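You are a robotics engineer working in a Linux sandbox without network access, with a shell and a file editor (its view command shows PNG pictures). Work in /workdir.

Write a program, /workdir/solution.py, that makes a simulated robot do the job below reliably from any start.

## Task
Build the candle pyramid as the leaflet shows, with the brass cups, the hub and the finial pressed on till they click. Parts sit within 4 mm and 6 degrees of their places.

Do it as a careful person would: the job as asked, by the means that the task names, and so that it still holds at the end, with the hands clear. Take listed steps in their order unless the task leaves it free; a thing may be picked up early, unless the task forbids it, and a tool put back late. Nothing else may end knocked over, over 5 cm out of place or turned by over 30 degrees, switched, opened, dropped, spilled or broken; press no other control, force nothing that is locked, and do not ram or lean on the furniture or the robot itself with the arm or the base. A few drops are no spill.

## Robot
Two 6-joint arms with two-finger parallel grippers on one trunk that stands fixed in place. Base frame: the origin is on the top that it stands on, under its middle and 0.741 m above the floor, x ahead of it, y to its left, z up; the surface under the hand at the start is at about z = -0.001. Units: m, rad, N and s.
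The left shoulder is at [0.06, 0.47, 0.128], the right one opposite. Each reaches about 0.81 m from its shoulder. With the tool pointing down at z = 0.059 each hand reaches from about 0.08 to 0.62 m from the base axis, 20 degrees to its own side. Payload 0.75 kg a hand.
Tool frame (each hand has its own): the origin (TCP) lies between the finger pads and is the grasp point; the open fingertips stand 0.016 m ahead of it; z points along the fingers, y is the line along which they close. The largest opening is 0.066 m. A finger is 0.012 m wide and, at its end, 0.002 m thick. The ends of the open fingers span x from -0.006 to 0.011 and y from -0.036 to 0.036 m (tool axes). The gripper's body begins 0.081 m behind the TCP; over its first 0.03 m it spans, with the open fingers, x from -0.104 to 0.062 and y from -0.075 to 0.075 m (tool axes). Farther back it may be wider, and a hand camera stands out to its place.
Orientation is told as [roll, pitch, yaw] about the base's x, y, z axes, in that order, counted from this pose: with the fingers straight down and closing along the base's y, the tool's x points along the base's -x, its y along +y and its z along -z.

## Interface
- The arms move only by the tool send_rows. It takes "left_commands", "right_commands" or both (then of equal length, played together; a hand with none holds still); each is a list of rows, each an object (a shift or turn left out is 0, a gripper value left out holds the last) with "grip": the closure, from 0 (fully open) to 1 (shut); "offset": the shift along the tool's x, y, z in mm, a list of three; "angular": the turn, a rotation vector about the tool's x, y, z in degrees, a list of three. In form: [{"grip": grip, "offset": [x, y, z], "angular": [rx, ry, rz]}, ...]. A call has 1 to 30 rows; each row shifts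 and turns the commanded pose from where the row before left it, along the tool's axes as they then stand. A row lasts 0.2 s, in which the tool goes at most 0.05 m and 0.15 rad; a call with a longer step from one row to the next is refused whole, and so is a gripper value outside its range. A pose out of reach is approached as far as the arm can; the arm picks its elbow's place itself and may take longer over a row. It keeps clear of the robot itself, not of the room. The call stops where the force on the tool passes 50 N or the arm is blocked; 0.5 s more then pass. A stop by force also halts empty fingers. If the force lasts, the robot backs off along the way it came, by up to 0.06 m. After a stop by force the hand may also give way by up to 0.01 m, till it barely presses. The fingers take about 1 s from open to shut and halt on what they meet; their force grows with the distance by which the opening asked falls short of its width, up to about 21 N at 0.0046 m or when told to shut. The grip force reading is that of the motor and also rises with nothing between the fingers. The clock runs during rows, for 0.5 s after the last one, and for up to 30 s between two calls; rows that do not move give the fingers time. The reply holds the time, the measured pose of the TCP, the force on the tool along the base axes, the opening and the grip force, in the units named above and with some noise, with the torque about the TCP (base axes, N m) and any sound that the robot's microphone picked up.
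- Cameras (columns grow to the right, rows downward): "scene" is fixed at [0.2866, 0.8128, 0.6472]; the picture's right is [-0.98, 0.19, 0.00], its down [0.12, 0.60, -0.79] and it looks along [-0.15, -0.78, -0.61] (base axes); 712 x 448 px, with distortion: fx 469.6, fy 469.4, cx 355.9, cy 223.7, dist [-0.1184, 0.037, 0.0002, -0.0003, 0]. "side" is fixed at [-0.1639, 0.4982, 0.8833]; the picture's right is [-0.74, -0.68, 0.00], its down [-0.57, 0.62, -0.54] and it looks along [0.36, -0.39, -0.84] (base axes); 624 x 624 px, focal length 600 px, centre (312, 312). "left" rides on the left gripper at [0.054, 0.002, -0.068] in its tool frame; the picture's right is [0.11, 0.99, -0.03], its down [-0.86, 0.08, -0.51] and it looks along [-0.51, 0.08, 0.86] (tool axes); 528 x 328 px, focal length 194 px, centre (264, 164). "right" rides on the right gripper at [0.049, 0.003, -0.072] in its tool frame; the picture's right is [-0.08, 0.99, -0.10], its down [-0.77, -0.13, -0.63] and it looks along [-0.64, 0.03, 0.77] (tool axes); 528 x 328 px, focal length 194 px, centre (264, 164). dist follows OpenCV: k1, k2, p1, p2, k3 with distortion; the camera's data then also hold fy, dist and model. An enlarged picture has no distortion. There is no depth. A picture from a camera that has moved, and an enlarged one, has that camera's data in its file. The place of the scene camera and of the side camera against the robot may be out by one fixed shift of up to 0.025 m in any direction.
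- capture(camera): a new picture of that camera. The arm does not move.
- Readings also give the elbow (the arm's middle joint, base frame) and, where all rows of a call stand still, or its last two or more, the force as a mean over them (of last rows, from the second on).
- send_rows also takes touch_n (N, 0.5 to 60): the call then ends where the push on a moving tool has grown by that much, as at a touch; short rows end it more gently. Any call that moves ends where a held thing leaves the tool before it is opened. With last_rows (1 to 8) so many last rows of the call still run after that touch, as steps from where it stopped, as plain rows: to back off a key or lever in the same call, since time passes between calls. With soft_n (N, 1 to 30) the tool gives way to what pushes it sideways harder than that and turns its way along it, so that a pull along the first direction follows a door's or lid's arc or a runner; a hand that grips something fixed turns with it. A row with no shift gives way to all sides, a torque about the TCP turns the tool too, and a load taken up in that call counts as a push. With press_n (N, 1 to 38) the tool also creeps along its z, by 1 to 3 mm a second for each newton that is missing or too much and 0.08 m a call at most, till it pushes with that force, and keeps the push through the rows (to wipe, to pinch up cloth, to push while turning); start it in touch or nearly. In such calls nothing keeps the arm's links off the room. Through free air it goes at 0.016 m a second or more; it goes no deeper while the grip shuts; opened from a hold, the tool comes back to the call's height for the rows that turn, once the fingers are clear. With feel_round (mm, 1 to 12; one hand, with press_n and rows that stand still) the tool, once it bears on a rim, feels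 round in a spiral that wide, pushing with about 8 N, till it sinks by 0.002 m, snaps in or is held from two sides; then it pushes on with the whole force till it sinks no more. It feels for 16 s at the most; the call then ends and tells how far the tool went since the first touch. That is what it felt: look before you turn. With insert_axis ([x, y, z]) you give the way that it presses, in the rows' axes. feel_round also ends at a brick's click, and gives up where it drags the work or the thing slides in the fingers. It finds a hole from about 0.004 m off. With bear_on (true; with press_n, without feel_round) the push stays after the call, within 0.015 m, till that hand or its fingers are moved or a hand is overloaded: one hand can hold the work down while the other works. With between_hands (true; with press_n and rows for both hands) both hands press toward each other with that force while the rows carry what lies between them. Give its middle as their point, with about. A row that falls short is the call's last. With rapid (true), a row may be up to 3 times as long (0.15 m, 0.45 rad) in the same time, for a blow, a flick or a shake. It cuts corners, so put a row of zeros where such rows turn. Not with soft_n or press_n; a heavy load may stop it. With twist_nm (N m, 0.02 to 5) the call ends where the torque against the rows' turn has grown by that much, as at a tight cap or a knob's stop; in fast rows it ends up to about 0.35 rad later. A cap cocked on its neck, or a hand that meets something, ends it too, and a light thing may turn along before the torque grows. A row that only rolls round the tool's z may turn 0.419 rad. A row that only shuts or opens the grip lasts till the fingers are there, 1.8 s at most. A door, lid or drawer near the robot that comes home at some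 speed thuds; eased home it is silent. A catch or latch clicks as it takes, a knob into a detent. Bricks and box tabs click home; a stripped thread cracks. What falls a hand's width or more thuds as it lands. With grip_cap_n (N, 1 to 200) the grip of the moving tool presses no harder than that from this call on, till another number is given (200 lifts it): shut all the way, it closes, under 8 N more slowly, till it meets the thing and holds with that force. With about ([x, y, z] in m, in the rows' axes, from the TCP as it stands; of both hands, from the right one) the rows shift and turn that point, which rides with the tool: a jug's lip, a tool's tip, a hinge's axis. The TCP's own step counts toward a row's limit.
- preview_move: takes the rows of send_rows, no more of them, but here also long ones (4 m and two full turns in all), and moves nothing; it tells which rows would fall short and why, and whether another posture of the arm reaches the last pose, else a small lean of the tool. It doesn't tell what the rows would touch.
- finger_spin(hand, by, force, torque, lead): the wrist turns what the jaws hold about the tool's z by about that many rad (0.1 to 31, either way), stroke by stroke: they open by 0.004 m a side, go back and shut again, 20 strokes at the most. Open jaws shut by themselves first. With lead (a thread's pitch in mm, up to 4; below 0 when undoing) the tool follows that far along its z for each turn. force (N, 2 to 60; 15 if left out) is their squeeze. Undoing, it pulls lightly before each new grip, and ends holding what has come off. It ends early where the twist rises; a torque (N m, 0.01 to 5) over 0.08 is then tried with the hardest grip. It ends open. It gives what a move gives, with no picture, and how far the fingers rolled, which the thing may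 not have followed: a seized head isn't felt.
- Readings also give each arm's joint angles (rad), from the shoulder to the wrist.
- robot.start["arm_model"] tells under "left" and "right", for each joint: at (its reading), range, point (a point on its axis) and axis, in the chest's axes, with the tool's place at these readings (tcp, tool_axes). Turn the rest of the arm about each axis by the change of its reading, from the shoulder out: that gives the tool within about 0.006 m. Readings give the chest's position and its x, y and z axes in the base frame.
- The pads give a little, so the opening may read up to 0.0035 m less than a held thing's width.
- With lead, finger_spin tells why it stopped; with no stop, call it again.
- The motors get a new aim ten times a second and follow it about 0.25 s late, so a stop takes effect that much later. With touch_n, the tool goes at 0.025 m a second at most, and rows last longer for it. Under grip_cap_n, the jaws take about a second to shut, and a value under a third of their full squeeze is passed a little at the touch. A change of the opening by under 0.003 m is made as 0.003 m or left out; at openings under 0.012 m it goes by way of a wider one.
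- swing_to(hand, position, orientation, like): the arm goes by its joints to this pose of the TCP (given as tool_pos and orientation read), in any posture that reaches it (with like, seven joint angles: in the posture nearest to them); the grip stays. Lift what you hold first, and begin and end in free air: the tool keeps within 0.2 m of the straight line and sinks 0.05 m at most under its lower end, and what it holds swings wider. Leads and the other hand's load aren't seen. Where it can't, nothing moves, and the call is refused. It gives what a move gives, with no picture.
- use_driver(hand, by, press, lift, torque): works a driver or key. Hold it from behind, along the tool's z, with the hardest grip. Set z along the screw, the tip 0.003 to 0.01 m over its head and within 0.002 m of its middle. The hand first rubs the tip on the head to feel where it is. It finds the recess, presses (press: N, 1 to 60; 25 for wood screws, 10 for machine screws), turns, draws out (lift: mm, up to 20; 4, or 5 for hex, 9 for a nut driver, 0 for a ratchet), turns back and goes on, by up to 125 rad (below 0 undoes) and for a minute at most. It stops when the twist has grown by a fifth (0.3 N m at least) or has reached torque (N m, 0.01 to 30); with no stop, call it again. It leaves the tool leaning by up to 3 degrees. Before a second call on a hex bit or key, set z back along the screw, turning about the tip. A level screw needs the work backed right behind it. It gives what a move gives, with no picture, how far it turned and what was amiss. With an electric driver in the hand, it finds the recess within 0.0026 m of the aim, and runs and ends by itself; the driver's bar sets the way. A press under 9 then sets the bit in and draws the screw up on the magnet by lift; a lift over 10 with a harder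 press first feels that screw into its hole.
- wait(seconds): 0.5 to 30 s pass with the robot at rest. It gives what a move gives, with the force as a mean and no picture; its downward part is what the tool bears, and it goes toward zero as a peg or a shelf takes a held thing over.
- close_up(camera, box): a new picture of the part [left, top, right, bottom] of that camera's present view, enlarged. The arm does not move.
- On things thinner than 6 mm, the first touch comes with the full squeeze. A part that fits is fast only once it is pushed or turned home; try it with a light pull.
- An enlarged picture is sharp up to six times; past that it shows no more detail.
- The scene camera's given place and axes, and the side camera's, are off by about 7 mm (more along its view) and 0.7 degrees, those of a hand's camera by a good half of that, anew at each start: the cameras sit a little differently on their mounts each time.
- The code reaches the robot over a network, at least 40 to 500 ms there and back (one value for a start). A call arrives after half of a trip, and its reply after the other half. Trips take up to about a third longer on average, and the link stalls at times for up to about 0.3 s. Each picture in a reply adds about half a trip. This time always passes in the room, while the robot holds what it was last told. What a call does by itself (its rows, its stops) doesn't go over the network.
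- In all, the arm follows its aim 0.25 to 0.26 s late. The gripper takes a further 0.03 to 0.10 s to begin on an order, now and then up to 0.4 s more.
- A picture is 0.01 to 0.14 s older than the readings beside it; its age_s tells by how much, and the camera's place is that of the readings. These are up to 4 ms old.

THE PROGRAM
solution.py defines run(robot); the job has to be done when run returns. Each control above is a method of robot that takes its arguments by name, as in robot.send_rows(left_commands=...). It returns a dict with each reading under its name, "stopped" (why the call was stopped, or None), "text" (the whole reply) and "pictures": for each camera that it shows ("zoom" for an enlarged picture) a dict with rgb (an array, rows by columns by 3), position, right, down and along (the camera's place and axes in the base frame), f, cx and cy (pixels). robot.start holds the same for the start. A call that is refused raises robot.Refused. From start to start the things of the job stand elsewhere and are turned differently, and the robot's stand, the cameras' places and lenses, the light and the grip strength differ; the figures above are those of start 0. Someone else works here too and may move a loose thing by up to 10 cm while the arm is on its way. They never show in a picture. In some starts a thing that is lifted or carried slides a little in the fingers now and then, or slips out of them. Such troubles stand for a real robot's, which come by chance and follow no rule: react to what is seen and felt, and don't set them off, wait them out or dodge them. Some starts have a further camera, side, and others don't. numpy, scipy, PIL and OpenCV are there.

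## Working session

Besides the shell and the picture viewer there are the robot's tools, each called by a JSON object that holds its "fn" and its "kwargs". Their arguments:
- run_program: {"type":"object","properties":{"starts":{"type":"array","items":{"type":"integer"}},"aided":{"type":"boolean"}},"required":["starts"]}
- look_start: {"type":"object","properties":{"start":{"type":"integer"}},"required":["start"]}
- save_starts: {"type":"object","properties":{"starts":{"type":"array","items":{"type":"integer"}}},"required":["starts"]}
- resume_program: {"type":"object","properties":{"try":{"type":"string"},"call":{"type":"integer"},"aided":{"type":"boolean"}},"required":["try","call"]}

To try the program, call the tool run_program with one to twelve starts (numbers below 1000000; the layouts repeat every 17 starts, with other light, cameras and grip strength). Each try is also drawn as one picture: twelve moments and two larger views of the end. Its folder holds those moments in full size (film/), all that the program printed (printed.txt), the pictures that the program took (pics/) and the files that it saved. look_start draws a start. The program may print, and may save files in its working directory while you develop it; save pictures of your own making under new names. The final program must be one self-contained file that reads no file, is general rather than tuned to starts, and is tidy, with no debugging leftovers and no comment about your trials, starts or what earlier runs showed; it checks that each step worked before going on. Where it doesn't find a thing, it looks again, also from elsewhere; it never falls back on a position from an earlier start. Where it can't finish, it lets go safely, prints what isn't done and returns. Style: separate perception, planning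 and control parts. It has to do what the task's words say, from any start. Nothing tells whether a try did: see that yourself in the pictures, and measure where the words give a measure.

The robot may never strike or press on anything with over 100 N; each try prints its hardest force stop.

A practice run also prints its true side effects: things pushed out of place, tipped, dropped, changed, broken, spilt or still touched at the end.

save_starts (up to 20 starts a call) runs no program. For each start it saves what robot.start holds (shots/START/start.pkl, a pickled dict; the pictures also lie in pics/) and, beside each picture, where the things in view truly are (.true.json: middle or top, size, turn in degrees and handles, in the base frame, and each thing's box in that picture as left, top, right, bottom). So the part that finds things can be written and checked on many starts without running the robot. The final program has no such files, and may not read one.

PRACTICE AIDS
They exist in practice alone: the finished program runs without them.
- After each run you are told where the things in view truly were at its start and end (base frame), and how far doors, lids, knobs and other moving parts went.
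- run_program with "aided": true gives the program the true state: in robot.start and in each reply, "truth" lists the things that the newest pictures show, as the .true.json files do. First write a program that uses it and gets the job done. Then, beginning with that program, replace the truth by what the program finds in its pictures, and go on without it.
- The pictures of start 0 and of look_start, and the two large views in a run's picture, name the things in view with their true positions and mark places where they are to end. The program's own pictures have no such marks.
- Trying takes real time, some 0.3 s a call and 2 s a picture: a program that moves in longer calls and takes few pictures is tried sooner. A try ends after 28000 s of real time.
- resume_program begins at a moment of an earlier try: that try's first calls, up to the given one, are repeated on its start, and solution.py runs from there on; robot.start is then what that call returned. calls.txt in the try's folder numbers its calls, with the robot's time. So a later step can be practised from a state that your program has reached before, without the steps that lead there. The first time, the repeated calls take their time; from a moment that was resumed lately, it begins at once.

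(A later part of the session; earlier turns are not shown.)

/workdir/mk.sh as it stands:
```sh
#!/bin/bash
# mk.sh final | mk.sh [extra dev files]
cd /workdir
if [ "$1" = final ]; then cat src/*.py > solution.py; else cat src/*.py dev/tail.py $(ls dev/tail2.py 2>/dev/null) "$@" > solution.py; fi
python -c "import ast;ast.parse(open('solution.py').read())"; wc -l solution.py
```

```bash
cd /workdir && cat src/k_*.py
```

```text
# ======================================================================================
# The job: building.
# ======================================================================================

TRIES = 10
MISHAPS = (Setback, ValueError, cv2.error)
BINDING_PULL, ENTRY_FORCE, HARDEST_FORCE = 5.5, 9, 40
ROUND_ABOUT = np.array([(0, 0), (0, 0), (1, 0), (-1, 0), (0, 1), (0, -1)])
SEAT_TOLERANCE = np.array([3, 5 * DEG])

# A part let go of at its seat: how it was turned, and how many clicks had been heard before it went in.
Fitting = namedtuple("Fitting", "seat spin clicks")


def slip_doubt(thing, share):
    """How a held part may sit differently in the fingers: it slides along the pads and pivots between them."""
    return share ** 2 * doubt((2, 0.5, 3), (1.5, 5, 1.5), inverse(thing.value) @ shift(*PINCH_POINT))


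def round_mouth(pose, depth, kind):
    """Points round the place where a part meets its seat."""
    reach = min(kind.shape.extent[1], 12) + 3
    length = kind.shape.extent[0] if kind is BEAM else reach
    return apply(pose, lattice(np.linspace(-length, length, 3), (-reach, 0, reach), depth + np.array([1, 6, 12])))


class Builder:
    def __init__(self, robot):
        self.lookout = Lookout(robot)
        self.scene, self.arms = self.lookout.scene, self.lookout.arms
        self.seat_in_doubt, self.fitting = False, None

    @property
    def clicks(self):
        return sum(arm.clicks for arm in self.arms)

    def build(self):
        self.persist(self.lookout.calibrate)
        self.persist(self.lookout.survey)
        for step in STEPS:
            while free_seats(self.scene, step):
                self.persist(self.add_part, step)

    def missing(self):
        return [step.kind.name for step in STEPS if sum(bool(part.seat) for part in self.scene.of(step.kind)) < step.kind.count]

    def persist(self, action, *arguments):
        for tries_left in reversed(range(TRIES)):
            try:
                self.recover()
                return action(*arguments)
            except MISHAPS as setback:
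                if not tries_left:
                    raise
                print(f"Trying again, as {setback}.")

    def recover(self):
        """Stops pushing, and gives up for lost what is no longer in the fingers."""
        for arm in self.arms:
            if arm.bearing > TOUCH:
                arm.let_up()
            if part := arm.load:
                arm.set_gap(0)
                if not self.holds(arm):
                    part.put(None, part.pose(), doubt(5, 10))
                    part.lost = True

    def holds(self, arm):
        return -4.5 < arm.chain.gap - arm.load.pinch.width / arm.chain.size < 2.5 and arm.chain.gap > 2

    def goals(self, step):
        """The free seats; of those that would be in each other's way, the farthest."""
        seats = free_seats(self.scene, step)
        if step.kind is not VANE:
            seats = [max(seats, key=lambda seat: norm((seat.pose() - self.arms[0].chain.shoulder())[:2, 3]))]
        return [seat.stop() for seat in seats]

    def plan(self, part, step):
        """The arm and its next move for this part."""
        move = plan_move(self.scene, part, self.goals(step))
        if move is None:
            part.hemmed_in += 1
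            raise Setback(f"there is no way to bring the {part.kind.name} to its place")
        return self.arm_of(move.chain), move

    def arm_of(self, chain):
        return self.arms[self.scene.chains.index(chain)]

    def add_part(self, step):
        loose = [part for part in self.scene.of(step.kind) if not part.seat]
        part = max(loose, key=lambda part: (part.parent is not None, part.lost, -part.hemmed_in, part.setbacks))
        try:
            if self.seat_in_doubt:
                self.lookout.check_pyramid()
                self.seat_in_doubt = False
            if part.setbacks % 3 == 2:
                self.lay_aside()
            self.confirm(part, None if self.fitting else self.bring(part, step))
        except MISHAPS:
            part.setbacks += 1
            raise

    def bring(self, part, step):
        """Brings a part to its seat, by way of the table where it needs another grip or hand; gives the last arm."""
        for _ in range(5):
            if part.parent not in self.scene.chains:
                self.lookout.inspect(part)
                self.pick(part, *self.plan(part, step))
            arm, move = self.plan(part, step)
            if move.stop.seat:
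                self.fit_in(part, arm, move.stop.seat, move.spin)
                return arm
            self.set_down(part, arm, move.stop.pose @ move.spin)
        raise Setback(f"the {part.kind.name} does not get nearer to its place")

    def straddle(self, part, arm, move):
        """Brings the open fingers down on both sides of a part."""
        self.lookout.go(arm, [arm.chain.solve(drawn_back(part.pose() @ move.hold, HOVER))])
        arm.set_gap(open_gap(arm.chain, move.pinch))
        part.stir(0.7, 0.7)
        self.take_aim(part, arm)
        tool = part.pose() @ move.hold
        for stride in (2.5, 1.5, 1):
            arm.slide(drawn_back(tool, 9))
            if arm.sink(tool, PINCH_POINT, stride, way=way_out(tool)) > -1.8:
                break

    def take_aim(self, part, arm):
        if self.scene.observe(part, [arm.photograph(part.skin())]) < GOOD_MATCH:
            raise Setback(f"the {part.kind.name} is not under the fingers")

    def pick(self, part, arm, move):
        self.straddle(part, arm, move)
        arm.set_gap(0)
        part.put(arm.chain, part.pose(), doubt(0.1, 0.1))
        part.pinch = move.pinch
        if not (self.holds(arm) and self.draw_out(part, arm)):
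            self.release(part, arm)
            raise Setback(f"the {part.kind.name} did not come along")
        self.check_hold(part, arm, 1)

    def draw_out(self, part, arm):
        """Lifts a part and tells whether it came free. A cocked peg is set straight first, and rocked if it binds."""
        start, axis, peg = arm.chain.pose(), part.pose()[:3, 2], shift(*apply(part.pose(), PEG / 2 * UP))
        straight = turn_onto(axis, UP) if part.kind is VANE and angle_between(axis, UP) < 8 * DEG else np.eye(4)
        for rock in 2 * DEG * ROUND_ABOUT:
            arm.slide(peg @ turn(np.r_[rock, 0]) @ straight @ inverse(peg) @ start)
            arm.lift(lift_for(part.kind))
            if arm.bearing > -BINDING_PULL:
                return True
        arm.slide(start)
        return False

    def check_hold(self, part, arm, share):
        """Measures how the part sits in the fingers. Tells whether the hand's camera could make it out."""
        if not self.holds(arm):
            raise Setback(f"the {part.kind.name} has left the fingers")
        picture = arm.photograph(np.vstack([part.skin(), part.skin() - 10 * UP]))
        for share in (share, 3):
            part.loosen(slip_doubt(part, share))
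            if self.scene.observe(part, [picture]) > GOOD_MATCH:
                return True
        return False

    def release(self, part, arm, host=None):
        part.put(host, part.pose(), level_doubt(part.kind, part.pose(), 2, 5))
        with suppress(Setback):
            arm.let_up()
        arm.set_gap(open_gap(arm.chain, part.pinch))
        arm.slide(drawn_back(arm.chain.pose(), HOVER))

    def set_down(self, part, arm, pose):
        self.lookout.go(arm, [arm.chain.solve(rise(HOVER) @ pose @ inverse(part.value))])
        self.check_hold(part, arm, 0.5)
        tool, point = pose @ inverse(part.value), apply(part.value, part.kind.shape.centre)
        arm.slide(rise(4) @ tool)
        arm.sink(tool, point, 2.5)
        self.release(part, arm)

    def lay_aside(self, anyhow=False):
        """Sets down what the hands hold so that it rests or, if that may be anyhow, as it hangs."""
        for arm in self.arms:
            if part := arm.load:
                hanging = part.kind.grounded(part.pose())
                moves = (plan_move(self.scene, part, list(lay_bys(self.scene, part, rests)))
                         for rests in [part.kind.firm_rests, [hanging]][:1 + anyhow])
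                if move := next(filter(None, moves), None):
                    self.set_down(part, arm, move.stop.pose @ move.spin)

    def allow_for_play(self, seat):
        """The base may have slid a little, its riders have play, and the rotor turns freely."""
        self.lookout.base.stir((1, 1, 0.7), (0.1, 0.1, 0.3))
        for guide in seat.guides(self.scene):
            guide.loosen(doubt(0.2, (0.3, 0.3, 8 if guide.kind is HUB else 0)) * (guide.kind is not BASE))

    def watch(self, part, arm, seat):
        """Measures the hovering part against its seat; where the hand's own camera leaves doubt, the other one helps."""
        onlooker, guides = self.lookout.other(arm), seat.guides(self.scene)
        self.allow_for_play(seat)
        unseen = [] if self.check_hold(part, arm, 0.5) else [part]
        pictures = [arm.photograph(np.vstack([guide.skin() for guide in guides]))]
        unseen += [guide for guide in guides if self.scene.observe(guide, pictures) < GOOD_MATCH]
        for elevation in (40, 25):
            if unseen or max(self.scene.spread(part, guide) for guide in guides) > 0.7:
                mouth = round_mouth(*seat.gates(self.scene)[0], part.kind)
                with suppress(Setback):
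                    self.lookout.face(onlooker, mouth, 110 + part.kind.shape.radius, elevation, pictures)
                    pictures.append(onlooker.photograph(np.vstack([mouth - 25 * UP, part.skin()])))
                    seen = [thing for thing in (*guides, part) if self.scene.observe(thing, pictures[-1:]) > GOOD_MATCH]
                    unseen = [thing for thing in unseen if thing not in seen]
        self.lookout.make_room(arm)
        if unseen:
            raise Setback(f"the {unseen[0].kind.name} is not where it should be")

    def enter(self, part, arm, seat, spin, gate):
        """Lines the part up over a mouth or tip and starts it in, trying round about if it is blocked."""
        (pose, depth), clicks = seat.gates(self.scene)[gate], self.clicks
        for offset in 1.2 * ROUND_ABOUT:
            tool, tip = pose @ shift(*offset, depth) @ spin @ inverse(part.value), (part.value @ inverse(spin))[:3, 3]
            deepest = arm.chain.solve(rise(-depth) @ tool)[None]
            if not Space(self.scene, arm.chain, part).clearance(deepest, arm.chain.gap)[0] > -2.5:
                raise Setback(f"the {part.kind.name} sits badly in the fingers")
            arm.slide(rise(8) @ tool)
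            entered = 4 - arm.sink(rise(-4) @ tool, tip, 2.5, ENTRY_FORCE)
            if 0.7 < entered < 2.4 and part.kind.push > ENTRY_FORCE:
                entered = 4 - arm.sink(rise(-4) @ tool, tip, 2.5, part.kind.push)
            if entered > 2.4 or self.clicks > clicks:
                return
            arm.lift(12)
            self.check_hold(part, arm, 0.3)
        raise Setback(f"the {part.kind.name} does not go in")

    def fit_in(self, part, arm, seat, spin):
        self.lookout.go(arm, [arm.chain.solve(seat.pose() @ rise(seat.stop().lift) @ spin @ inverse(part.value))])
        self.seat_in_doubt, clicks = True, self.clicks
        self.watch(part, arm, seat)
        for gate in range(len(seat.gates(self.scene))):
            self.enter(part, arm, seat, spin, gate)
        pose, depth = seat.gates(self.scene)[-1]
        tool, tip = pose @ spin @ inverse(part.value), (part.value @ inverse(spin))[:3, 3]
        with suppress(Setback):
            if self.clicks == clicks:
                arm.sink(rise(-5) @ tool, tip, 3, part.kind.push)
        if not part.kind.clicks and depth + arm.miss(tool, tip)[2] < 5:
            raise Setback(f"the {part.kind.name} does not go in")
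        self.fitting = Fitting(seat, spin, clicks)
        self.release(part, arm, seat.host)

    def misfit_in(self, part, pictures):
        """Measures how far the part is from sitting right, in tolerances; infinite if it is not seen there."""
        seat, spin, _ = self.fitting
        self.allow_for_play(seat)
        part.put(seat.host, seat.pose() @ spin, doubt((0.7, 0.7, 4), 3, inverse(spin)))
        if self.scene.observe(part, pictures) < GOOD_MATCH:
            return math.inf
        error = inverse(seat.pose()) @ part.pose() @ inverse(spin)
        return max((norm(error[:3, 3]), angle_between(error[:3, 2], UP)) / SEAT_TOLERANCE)

    def misfit(self, part, arm):
        """The misfit as this arm sees it from where it is or, if that leaves doubt, as closer looks show it."""
        misfit = self.misfit_in(part, [arm.photograph(part.skin())]) if arm else math.inf
        if misfit > 1:
            misfit = self.misfit_in(part, self.lookout.close_looks(arm or self.lookout.nearest(part), part))
        return misfit

    def stamp(self, part, seat):
        """Presses a part home from above with the fingertips, and gives the arm that did."""
        plan = plan_stamp(self.scene, part)
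        if plan is None:
            raise Setback(f"there is no way to press the {part.kind.name} home")
        (chain, hand, point), crown = plan, part.kind.crown
        arm = self.arm_of(chain)

        def above(pose, height):
            return shift(*apply(pose, crown.z * UP) + height * UP) @ hand

        self.lookout.go(arm, [chain.solve(above(part.pose(), HOVER))])
        self.allow_for_play(seat)
        self.take_aim(part, arm)
        arm.set_gap(crown.gap)
        arm.slide(above(part.pose(), 12))
        arm.sink(above(part.pose(), -5), point, 2.5)
        arm.sink(above(seat.pose(), -10), point, 2.5, HARDEST_FORCE if part.kind.clicks else ENTRY_FORCE)
        arm.let_up()
        arm.set_gap(crown.gap + 6)
        arm.lift(HOVER)
        arm.set_gap(open_gap(chain, part.pinch))
        return arm

    def confirm(self, part, arm):
        """Makes sure that the part let go of sits right and, if it is one that clicks, has clicked."""
        (seat, spin, clicks), kind = self.fitting, part.kind
        self.seat_in_doubt, misfit = True, self.misfit(part, arm)
        for _ in range(3):
            if kind.crown and misfit < 4 and (self.clicks == clicks if kind.clicks else misfit > 1):
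                misfit = self.misfit(part, self.stamp(part, seat))
        self.fitting = None
        if misfit > (0.3 if kind.clicks else 1) and not (kind.clicks and self.clicks > clicks):
            part.put(None, part.pose(), level_doubt(kind, part.pose(), 2, 5))
            raise Setback(f"the {kind.name} does not sit right")
        if misfit > 1:
            part.put(seat.host, seat.pose() @ spin, doubt(0.7, 1))
        part.seat, self.seat_in_doubt = seat, misfit > 1


def run(robot):
    builder = Builder(robot)
    try:
        builder.build()
    except MISHAPS as setback:
        print(f"Giving up, as {setback}. Not done: {', '.join(builder.missing())}.")
        with suppress(*MISHAPS):
            builder.persist(builder.lay_aside, True)
    with suppress(*MISHAPS):
        builder.persist(builder.lookout.park)
```

```bash
cd /workdir && cat src/i_*.py src/j_*.py
```

```text
# ======================================================================================
# Control. The joints are soft and have friction, so each aim leads its joint by a little.
# ======================================================================================

FRICTION_LEAD = np.array([4.7, 10, 7, 1.2, 1.2, 5]) * 1e-3
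JOINT_GIVE = np.array([4, 3.6, 3.8, 12, 11, 15]) * 1e-6
TOUCH = 4.5
TRAVEL_PACE, CARRY_PACE, WORK_PACE, NEAR_ENOUGH = 55, 35, 6, 12
READING_SIGNS = {"left": np.array([-1, 1, 1, -1, 1, -1]), "right": np.ones(6)}


class Setback(Exception):
    """A step did not go as planned; it may be tried again."""


def sag(joints):
    """How far the arm's own weight turns each joint past its aim."""
    angles = joints[1], joints[1] + joints[2], joints[3], joints[4]
    (upper, lower, roll, bend), (co_upper, co_lower, co_roll, co_bend) = np.sin(angles), np.cos(angles)
    elbow = 11.2 * lower + 2.2 * (lower * co_bend + co_lower * co_roll * bend)
    return 1e-3 * np.array([0, elbow + 19 * upper + 3.3 * co_upper, elbow, -9 * lower * roll * bend,
                            7.5 * (co_lower * bend + lower * co_roll * co_bend), 0])


class Arm:
    def __init__(self, robot, scene, chain):
        self.robot, self.scene, self.chain, self.side = robot, scene, chain, chain.side
        self.command, self.in_step = read_tool(robot.start, self.side), False
        self.bearing, self.clicks, self.trail = 0.0, 0, []

    @property
    def load(self):
        return next((thing for thing in self.scene.things if thing.parent is self.chain), None)

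    def call(self, control, **arguments):
        try:
            return getattr(self.robot, control)(**arguments)
        except self.robot.Refused as refusal:
            self.in_step = False
            raise Setback(f"a call was refused: {refusal}") from refusal

    def take(self, reply):
        force = reply[f"{self.side}_contact_force"]
        self.clicks += any(sound in str(reply.get("heard")) for sound in ("click", "snap"))
        self.bearing = force[2]
        for chain in self.scene.chains:
            chain.read(reply)
        lag = norm((self.command - link_poses(self.chain.joints - sag(self.chain.joints))[-1])[:3, 3])
        if reply["stopped"] or "out of reach" in reply["text"] or lag > 25 + 3 * norm(force):
            self.command, self.in_step = read_tool(reply, self.side), False
            raise Setback(reply["stopped"] or f"the {self.side} arm does not follow")

    def rows(self, aims):
        """The rows that command these joint angles, one for each unless the step is too long for one."""
        for previous, aim in zip([joints_for(self.command), *aims], aims):
            step = twist_of(inverse(self.command) @ link_poses(aim)[-1])
            parts = int(max(norm(step[:3]) / 45, norm(step[3:]) / 0.135)) + 1
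            for pose in link_poses(np.linspace(previous, aim, parts + 1)[1:])[-1]:
                step = twist_of(inverse(self.command) @ pose)
                offset, angular = step[:3].round(1), (step[3:] / DEG).round(2)
                self.command = self.command @ nudge(np.r_[offset, angular * DEG])
                yield {"offset": offset.tolist(), "angular": angular.tolist()}

    def send(self, aims, gap=None):
        rows = self.rows(aims)
        while batch := list(itertools.islice(rows, 30)):
            if gap is not None:
                batch[0]["grip"] = float(np.clip(1 - gap / FULL_GAP, 0, 1))
            self.take(self.call("send_rows", **{f"{self.side}_commands": batch}))

    def set_gap(self, gap):
        self.send([joints_for(self.command)] * 3, gap)

    def get_in_step(self):
        """Rows add up from the last command, which the robot may have cut short; naming it outright settles it."""
        if self.in_step:
            return
        aim = self.chain.joints - sag(self.chain.joints)
        self.command, self.in_step = link_poses(aim)[-1], True
        with suppress(self.robot.Refused):
            self.take(self.robot.swing_to(
                hand=self.side, position=((self.command[:3, 3] + shoulder_of(self.side)) / 1000).tolist(),
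                orientation=Rotation.from_matrix((self.command @ FINGERS_DOWN)[:3, :3]).as_euler("xyz").tolist(),
                like=np.insert(aim * READING_SIGNS[self.side], 2, 0).tolist()))

    def follow(self, path, pace):
        """Moves through these joint angles by up to `pace` millimetres a row, slowly at the ends and corners."""
        path = np.array(path)
        if not (np.isfinite(path).all() and in_range(path[-1], reserve=1)):
            raise Setback("a pose is out of reach")
        self.get_in_step()
        marks = np.r_[0, np.cumsum(travel(path[:-1], path[1:]))]
        headings = unit(np.diff(path, axis=0) * JOINT_LEVERS)
        corners, stations = marks[1:-1][(headings[:-1] * headings[1:]).sum(1) < 0.8], [0.0]
        while (done := stations[-1]) < marks[-1]:
            stations.append(done + min(pace, 4 + 0.7 * done, 1.5 + 0.35 * (marks[-1] - done), *(12 + 0.5 * abs(corners - done))))
        joints = np.array([np.interp(stations, marks, angles) for angles in path.T]).T
        leads = FRICTION_LEAD * np.round(np.clip(np.diff(joints, axis=0) / 4e-4, -1, 1))
        self.send([angles - sag(angles) + lead for angles, lead in zip(joints[1:], leads)])

    def go(self, goal):
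        """Travels to about these joint angles round all that is known; tells whether it got there."""
        for _ in range(2):
            path = travel(self.chain.joints, goal) > NEAR_ENOUGH and Space(self.scene, self.chain).route(goal, self.trail)
            if not path:
                break
            self.trail = self.trail[-20:] + path
            self.follow(path, CARRY_PACE if self.load else TRAVEL_PACE)
            self.in_step = False
        return travel(self.chain.joints, goal) <= NEAR_ENOUGH

    def slide(self, tool):
        """Moves the tool in a straight line, a short way or straight up or down."""
        start = self.chain.pose()
        twist = twist_of(inverse(start) @ tool)
        if norm((tool - start)[:2, 3]) > 30 or norm(twist[3:]) > 20 * DEG:
            raise Setback(f"the {self.side} hand is not where its work is")
        shares = np.linspace(0, 1, int(norm(twist[:3]) / 5) + 2)
        self.follow(self.chain.solve(np.array([start @ nudge(share * twist) for share in shares])), WORK_PACE)

    def lift(self, height):
        self.slide(rise(height) @ self.chain.pose())

    def miss(self, tool, point):
        """How far this point of the hand is from where that tool pose puts it."""
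        return apply(tool, point) - apply(self.chain.pose(), point)

    def edge(self, move, point, force):
        """Shifts the aim for this point of the hand, sparing the sticky waist, and bears down there by so much more."""
        self.get_in_step()
        screws = self.chain.screws(self.chain.joints, apply(self.chain.pose(), point))
        step = np.linalg.lstsq(screws[:, 1:] * np.repeat([1, 25], 3)[:, None], np.r_[move, 0, 0, 0], rcond=None)[0]
        start = joints_for(self.command)
        aim = start + np.r_[0, step] - force * JOINT_GIVE * screws[2] / self.chain.size
        if not in_range(aim, reserve=1.3):
            raise Setback("a pose is out of reach")
        self.send([(start + aim) / 2, aim])

    def sink(self, tool, point, stride, limit=TOUCH, way=UP):
        """Steers the hand down this way to the pose, till it bears with `limit` newtons or something clicks.

        Tells how high above the pose it ends.
        """
        miss, steered, gained, pushed, clicks = self.miss(tool, point), np.zeros(2), 0.0, 0.0, self.clicks
        for _ in range(40):
            if miss[2] > -0.7 or self.bearing > limit or pushed > limit + 8 or self.clicks > clicks:
                break
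            steering = np.clip(steered + 0.7 * (miss - miss[2] * way)[:2], -5, 5) - steered
            drop, push = (gained, 4) if self.bearing > TOUCH else (min(stride, 0.5 - miss[2]), 0)
            self.edge(np.r_[steering, 0] - drop * way, point, push)
            before, miss = miss, self.miss(tool, point)
            steered, gained, pushed = steered + steering, miss[2] - before[2], pushed + push
        return -miss[2]

    def let_up(self):
        self.send(np.linspace(joints_for(self.command), self.chain.joints - sag(self.chain.joints), 4)[1:])

    def photograph(self, points=None):
        """A picture from the hand's camera: all of its view, or the part round these points."""
        if points is None:
            data = self.call("capture", camera=self.side)["pictures"][self.side]
        else:
            view = View(self.chain, self.scene.posture(), self.chain.lens)
            pixels = np.clip(view.project(points), 0, view.size)
            half = view.size * np.clip(((np.ptp(pixels, axis=0) + 24) / view.size).max(), 1 / 6, 1) / 2
            middle = np.clip((pixels.min(0) + pixels.max(0)) / 2, half, view.size - half)
            frame = [int(round(edge)) for edge in (*(middle - half), *(middle + half))]
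            data = self.call("close_up", camera=self.side, box=frame)["pictures"]["zoom"]
        self.chain.joints = joints_for(read_camera(data, self.side) @ inverse(self.chain.bracket))
        return Picture(self.chain, self.scene.posture(), data)


# ======================================================================================
# The job: looking round.
# ======================================================================================

OVERVIEW = ((130, 300, 130, 75), (150, 200, 130, 60), (260, 320, 140, 55), (400, 330, 130, 75), (410, 220, 130, 60),
            (280, 200, 130, 75), (540, 30, 230, 45))


def area_round(thing, half):
    return thing.centre()[:2] + np.array([[-half], [half]])


class Lookout:
    """Moves the cameras about to calibrate the arms and to find things."""

    def __init__(self, robot):
        self.scene = Scene(robot.start)
        self.arms = [Arm(robot, self.scene, chain) for chain in self.scene.chains]
        self.base = self.scene.add(BASE)

    def other(self, arm):
        return self.arms[arm is self.arms[0]]

    def make_room(self, arm):
        other = self.other(arm)
        if not other.load:
            other.go(parked(other.chain))

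    def go(self, arm, goals):
        """Goes to the first of these joint angles to which there is a way."""
        self.make_room(arm)
        if not any(arm.go(goal) for goal in goals[:8]):
            raise Setback(f"the {arm.side} arm finds no free way")

    def park(self):
        for arm in 2 * sorted(self.arms, key=lambda arm: -arm.chain.pose()[1, 3] * SIDES[arm.side]):
            arm.go(parked(arm.chain))

    def face(self, arm, points, distance, elevation, unlike=(), without=()):
        """Brings the arm's camera to where it has a clear view of the points."""
        self.make_room(arm)
        eyes = [picture.pose()[:3, 3] for picture in unlike]
        self.go(arm, clear_views(Space(self.scene, arm.chain), points, self.scene.bodies(*without), self.scene.posture(),
                                 distance, elevation, eyes))
        if arm.chain.gap < FULL_GAP - 5 and not arm.load:
            arm.set_gap(FULL_GAP)

    def overlook(self, arm, place, half, elevation, unlike=()):
        """A picture of the square of this half width round a place on the table."""
        points = lattice(*(middle + np.linspace(-half, half, 5) for middle in place), [20])
        self.face(arm, points, 300, elevation, unlike, self.scene.things)
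        return arm.photograph(points)

    def find_base(self):
        pictures, self.base.lost = [], True
        for arm in self.arms * 3:
            pictures.append(self.overlook(arm, (320, 0), 200, 75, pictures))
            for pose in self.scene.finds(BASE, pictures[-1:], WORK_AREA, 1):
                close = arm.photograph(apply(pose, BASE.shape.skin))
                fits = [fit(BASE.shape, pose @ spin, doubt(3, 2), [close], []) for spin in spins(8)[:4]]
                pose, matches = max(fits, key=lambda result: quality(result[1]))
                level = shift(*pose[:2, 3], 0) @ turn_z(math.atan2(pose[1, 0], pose[0, 0]))
                self.base.put(None, level, doubt((50, 50, 0.05), (0.02, 0.02, 20)))
                self.scene.belief.learn([sighting_of(self.base, match) for match in matches])
                return arm
        raise Setback("the base is not to be seen")

    def calibrate(self):
        self.park()
        first = self.find_base()
        for arm in (first, self.other(first)):
            good = 0
            self.make_room(arm)
            for _ in range(18):
                self.go(arm, calibration_views(self.scene, arm.chain, self.base))
                margin = 1.5 if good < 3 else 1.1
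                picture = arm.photograph(apply(self.base.pose(), margin * BASE.shape.skin))
                good += self.scene.observe(self.base, [picture]) > GOOD_MATCH
                if good == 11:
                    break
            else:
                raise Setback(f"the {arm.side} arm could not be calibrated")

    def overview(self):
        pictures = []
        for arm in self.arms:
            for x, y, half, elevation in OVERVIEW:
                pictures.append(self.overlook(arm, (x, y * SIDES[arm.side]), half, elevation, pictures[-2:]))
            arm.chain.gain = balance([picture.raw for picture in pictures[-len(OVERVIEW):]])
        return pictures

    def review(self):
        """Looks over the whole table and finds each loose thing that is lost or no longer where it was."""
        pictures = self.overview()
        for thing in self.scene.things:
            if thing.kind is TRAY and not thing.lost and not self.scene.still_there(thing, pictures):
                self.scene.locate([thing], pictures, WORK_AREA)
        for kind in dict.fromkeys(thing.kind for thing in self.scene.things if thing.lost):
            self.scene.locate([thing for thing in self.scene.of(kind) if thing.lost], pictures, WORK_AREA)

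    def survey(self):
        """Finds all things; those that are easiest to tell come first, so that they explain their pixels."""
        if self.scene.things == [self.base]:
            for kind in (leaflet_kind(self.scene.chains[0].size), TRAY, TURNTABLE, VANE, HUB, BEAM, PILLAR, CANDLE, FINIAL, CUP):
                for _ in range(kind.count):
                    self.scene.add(kind)
        self.review()
        for thing in self.scene.things:
            if thing.lost:
                raise Setback(f"a {thing.kind.name} is not to be seen")
        self.scene.add_rack()
        self.scene.surveyed = True

    def nearest(self, thing):
        """The free arm that is nearest to the thing."""
        return min(self.arms, key=lambda arm: (bool(arm.load), norm(arm.chain.shoulder()[:3, 3] - thing.centre())))

    def close_looks(self, arm, thing, count=2):
        points, pictures = scattered(thing.skin(), 40), []
        for _ in range(count):
            self.face(arm, points, 110 + thing.kind.shape.radius, 45, pictures, [thing])
            pictures.append(arm.photograph(points))
        return pictures

    def seek(self, thing, half):
        """Looks for a lost thing in the square of this half width round its last place or, with None, everywhere."""
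        if half is None:
            return self.review()
        pictures = []
        for _ in range(3):
            pictures.append(self.overlook(self.nearest(thing), thing.centre()[:2], half, 65, pictures))
        return self.scene.locate([thing], pictures, area_round(thing, half))

    def inspect(self, thing):
        """Measures where a loose thing is and gives the pictures. If it is gone, searches ever more widely."""
        for half in (130, 220, None, 0)[min(thing.setbacks // 2, 2):]:
            if not thing.lost:
                thing.stir(1.5, 2)
                pictures = self.close_looks(self.nearest(thing), thing)
                match = self.scene.observe(thing, pictures)
                if match < SURE_MATCH and self.scene.locate([thing], pictures, area_round(thing, 40)):
                    match = self.scene.observe(thing, pictures)
                if match > (GOOD_MATCH + SURE_MATCH) / 2:
                    return pictures
            thing.lost = True
            if half != 0:
                self.seek(thing, half)
        raise Setback(f"the {thing.kind.name} is not to be seen")

    def check_pyramid(self):
        """Measures anew where the base stands and how the rotor is turned."""
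        self.park()
        self.scene.respin(self.base, self.inspect(self.base), 8)
        for hub in self.scene.of(HUB):
            if hub.seat:
                self.scene.respin(hub, self.close_looks(self.nearest(hub), hub), 240)
```

```bash
cd /workdir && cat dev/tail.py dev/tail2.py dev/res.py dev/dbg.sh
```

```text
# ---------------- development logging (not part of the final program) ----------------
import pickle as _pk, time as _time, traceback as _tb, io as _io, zlib as _zl
np.set_printoptions(precision=2, suppress=True, linewidth=200)
_G = globals()
class _P(_pk.Pickler):
    names = None
    def persistent_id(s, o):
        if _P.names is None: _P.names = {id(v): k for k, v in _G.items() if not k.startswith('_') and isinstance(v, (type, Kind, Shape))}; _P.names.update({id(v): 'STEPS[%d]' % i for i, v in enumerate(STEPS)})
        if id(o) in _P.names: return _P.names[id(o)]
        if isinstance(o, _Log): return '_robot'
        if isinstance(o, Kind): return '_leaflet:%r' % float(o.shape.extent[1] / 210)
        if isinstance(o, np.ndarray) and o.dtype == np.uint8 and o.ndim == 3: return '_blank'
class _U(_pk.Unpickler):
    def persistent_load(s, n):
        if n == '_blank': return np.zeros((328, 528, 3), 'u1')
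        if n.startswith('_leaflet') and n not in _G: _G[n] = leaflet_kind(float(n[9:]))
        return STEPS[int(n[6])] if n.startswith('STEPS[') else _G.get(n)
CANDLE_TRAY, VANE_TRAY = (Kind('tray', GREY, Shape([box((x - 144.5, x + 144.5), (-115, 115), (0, 17.5), 3)], grain=25)) for x in (49.75, -68.25))
def _upgrade(S):
    for t in list(S.things):
        if t.kind in (CANDLE_TRAY, VANE_TRAY):
            old, k = t.pose(), t.kind; t.kind = TRAY; t.put(None, old @ shift(k.shape.centre[0], 0, 0), doubt(1, 1))
            if k is VANE_TRAY: S.add(RACK).put(t, t.pose(), doubt(1, 1))
def _dumps(o):
    f = _io.BytesIO(); _P(f).dump(o); return _zl.compress(f.getvalue(), 1)
def _loads(b): return _U(_io.BytesIO(_zl.decompress(b))).load()
Picture.__getstate__ = lambda s: {k: v for k, v in s.__dict__.items() if k not in ('raw', 'image', 'edge_maps', 'ridge_maps')}
_LIGHT = [False]; _WALL = {}
Belief.__getstate__ = lambda s: {} if _LIGHT[0] else s.__dict__
class _Log:
    def __init__(s, robot):
        s.r = robot; s.start = robot.start; s.Refused = robot.Refused; s.f = open('log.pkl', 'wb'); s.n = 0; s.put('start', {}, robot.start)
    def put(s, n, k, r):
        r = dict(r); r['pictures'] = {c: {a: b for a, b in p.items() if a != 'rgb'} for c, p in r.get('pictures', {}).items()}
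        _pk.dump((s.n, n, k, r), s.f); s.f.flush()
    def note(s, tag, o, light=True):
        _LIGHT[0] = light; _pk.dump((s.n, 'note', tag, _dumps(o)), s.f); s.f.flush(); _LIGHT[0] = False
    def __getattr__(s, n):
        def f(**k):
            s.n += 1; t0 = _time.time(); r = getattr(s.r, n)(**k); s.put(n, k, r); _WALL[n] = _WALL.get(n, 0) + np.array([1, _time.time() - t0])
            if r['stopped']: print('   STOP', s.n, r['stopped'][:130])
            for key in r:
                if 'sound' in key or 'heard' in key or 'micro' in key: print('   SOUND', s.n, key, r[key])
            return r
        return f
def _wrap(cls, name):
    def deco(g):
        if hasattr(cls, name):
            f = getattr(cls, name); setattr(cls, name, lambda *a, **k: g(f, *a, **k))
    return deco
def _hooks():
    @_wrap(Arm, 'photograph')
    def _(f, s, *a, **k):
        p = f(s, *a, **k); p.n = _robot.n; return p
    @_wrap(Scene, 'observe')
    def _(f, s, thing, pictures, *a, **k):
        before = thing.pose(); J = thing.jacobian_in(pictures[0])
        _robot.note('observe', (s, thing, pictures, J @ s.belief.covariance @ J.T))
        q = f(s, thing, pictures, *a, **k); after = thing.pose()
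        _robot.note('observed', (s, thing, pictures, q))
        print('   see %s %s q=%.2f moved %s tilt %.1f turn %.1f' % (thing.kind.name, [p.n for p in pictures], q, (after - before)[:3, 3].round(1),
              angle_between(after[:3, 2], UP) / DEG, norm(twist_of(inverse(before) @ after)[3:]) / DEG))
        return q
    @_wrap(Scene, 'finds')
    def _(f, s, kind, pictures, *a, **k):
        r = f(s, kind, pictures, *a, **k); _robot.note('finds', (s, kind, pictures, a, k, r))
        print('   finds', kind.name, _robot.n, [(*apply(p, kind.shape.centre).round().astype(int).tolist(), round(angle_between(p[:3, 2], UP) / DEG)) for p in r]); return r
    @_wrap(Lookout, 'overview')
    def _(f, s, *a, **k):
        r = f(s, *a, **k); _robot.note('overview', (s, r), False); return r
    @_wrap(Lookout, 'survey')
    def _(f, s):
        f(s); _robot.note('survey', s, False)
    @_wrap(Lookout, 'calibrate')
    def _(f, s):
        f(s); print(' k', 1 / s.arms[0].chain.size, 'base', s.base.pose()[:3, 3] / s.arms[0].chain.size, twist_of(s.base.pose())[5] / DEG)
        for c in s.scene.chains: print(' ', c.side, twist_of(c.mount.value) * np.repeat([1, 57.3], 3), c.offsets.value * 1000, twist_of(inverse(c.bracket) @ c.camera.value) * np.repeat([1, 57.3], 3))
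    if '_more_hooks' in _G: _more_hooks()
_run = run
import builtins as _bi
def _to_file():
    f = open('debug.txt', 'w')
    def p(*a):
        _bi.print(*a, file=f, flush=True)
        if not str(a[0]).startswith(' '): _bi.print(*a)
    _G['print'] = p
def run(robot):
    global _robot
    _robot = _Log(robot); _hooks(); _to_file(); t = _time.process_time()
    try: (_G.get('_dev_run') or _run)(_robot)
    except Exception: print(" " + _tb.format_exc()); print("CRASH", _tb.format_exc()[-160:].strip())
    print('calls', _robot.n, 'cpu', round(_time.process_time() - t)); print(' ', _WALL)

def _more_hooks():
    def fz(a): return np.array(_last[0][a.side + '_contact_force'])
    _last = [None]; _goal = [None]
    @_wrap(Arm, 'take')
    def _(f, s, r):
        _last[0] = r
        return f(s, r)
    @_wrap(Arm, 'edge')
    def _(f, s, move, point, force):
        f(s, move, point, force); m = s.miss(_goal[0], point)
        print('      edge', _robot.n, force, move.round(1), '->', m.round(1), (twist_of(_goal[0] @ inverse(s.chain.pose()))[3:] / DEG).round(1), 'F', fz(s).round().astype(int))
    @_wrap(Arm, 'sink')
    def _(f, s, tool, point, *a, **k):
        _goal[0] = tool; n = _robot.n; r = f(s, tool, point, *a, **k); print('    sink', n, '+%d' % (_robot.n - n), 'left %.1f' % r, 'z %.1f' % apply(s.chain.pose(), point)[2], s.miss(tool, point)[:2].round(1), 'F %.0f' % fz(s)[2]); return r
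    @_wrap(Arm, 'press')
    def _(f, s, point, *a):
        n = _robot.n; r = f(s, point, *a); print('    press', n, '+%d' % (_robot.n - n), 'z %.1f' % apply(s.chain.pose(), point)[2], 'F %.0f' % fz(s)[2]); return r
    @_wrap(Arm, 'set_gap')
    def _(f, s, gap):
        f(s, gap)
        if gap < 1: print('    gap', _robot.n, s.side, 'nominal %.1f' % (s.chain.gap * s.chain.size))
    @_wrap(Scene, 'spread')
    def _(f, s, *a):
        r = f(s, *a); print('    spread %.2f' % r); return r
    @_wrap(Builder, 'plan')
    def _(f, s, part, step):
        _robot.note('plan', (s, part, step), False)
        arm, m = f(s, part, step); a = part.pose() @ m.hold; b = m.stop.pose @ m.spin @ m.hold
        print(' PLAN', _robot.n, part.kind.name, arm.side, m.pinch[:2], 'lean %d/%d' % (angle_between(a[:3, 2], -UP) / DEG, angle_between(b[:3, 2], -UP) / DEG), 'seat' if m.stop.seat else 'lay-by', m.stop.pose[:3, 3].round())
        return arm, m
    @_wrap(Builder, 'confirm')
    def _(f, s, part, *a):
        seat, spin, _ = s.fitting
        try: return f(s, part, *a)
        finally: print(' DONE', _robot.n, part.kind.name, (twist_of(inverse(seat.pose()) @ part.pose() @ inverse(spin)) * np.repeat([1, 57.3], 3)).round(1))
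    @_wrap(Arm, 'lift')
    def _(f, s, h):
        z = s.chain.pose()[2, 3]; f(s, h)
        if s.bearing < -4.2: print('    PULL', _robot.n, s.bearing, 'rose %.0f of %.0f' % (s.chain.pose()[2, 3] - z, h))
    @_wrap(Builder, 'stamp')
    def _(f, s, *a):
        print(' STAMP', _robot.n); return f(s, *a)
    @_wrap(Builder, 'add_part')
    def _(f, s, step):
        _robot.note('state', s, False)
        if _G.get('_stop_at') == step.kind.name: raise SystemError('dev stop')
        return f(s, step)
"""res.py RUN CALL [stop kind]: builds a dev solution that continues from the state noted at that call"""
from new import *
import base64,subprocess
R=Run(sys.argv[1]);n=int(sys.argv[2])
b=[r for m,k,t,r in R.L if k=='note' and t=='state' and m==n]
if not b: print('states at',[m for m,k,t,r in R.L if k=='note' and t=='state']);sys.exit()
open('/tmp/resume.py','w').write(f'''
_stop_at={(sys.argv[3] if len(sys.argv)>3 else None)!r}
def _dev_run(robot):
    import base64
    b=_loads(base64.b64decode({base64.b64encode(b[0])!r}));robot.n={n}
    for arm in b.arms: arm.in_step=False
    b.fitting=getattr(b,'fitting',None)
    _upgrade(b.scene)
    for arm in b.arms: arm.bearing=0;arm.trail=getattr(arm,'trail',[])
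    b.lookout.calibrate=b.lookout.survey=int
    if '_dev_go' in _G: return _dev_go(b)
    b.build()
''')
subprocess.run(['/workdir/mk.sh','/tmp/resume.py',*sys.argv[4:]])
#!/bin/bash
# dbg.sh RUN [from call] [to call]: condensed log
grep -v -e edge -e File -e '\^' -e Traceback /workdir/runs/$1/debug.txt | sed 's/  */ /g; s/\[ /[/g; s/ moved//; s/ turn [0-9.]*$//' | awk -v lo=${2:-0} -v hi=${3:-99999} '{ if (match($0,/(PLAN|DONE|sink|gap|press|STOP) [0-9]+/)) { split(substr($0,RSTART,RLENGTH),a," "); n=a[2]+0 } if (n>=lo && n<=hi) print }' | cut -c1-140
```

```bash
cd /workdir && ./mk.sh && cp -r src /tmp/src024
```

```text
2362 solution.py
```

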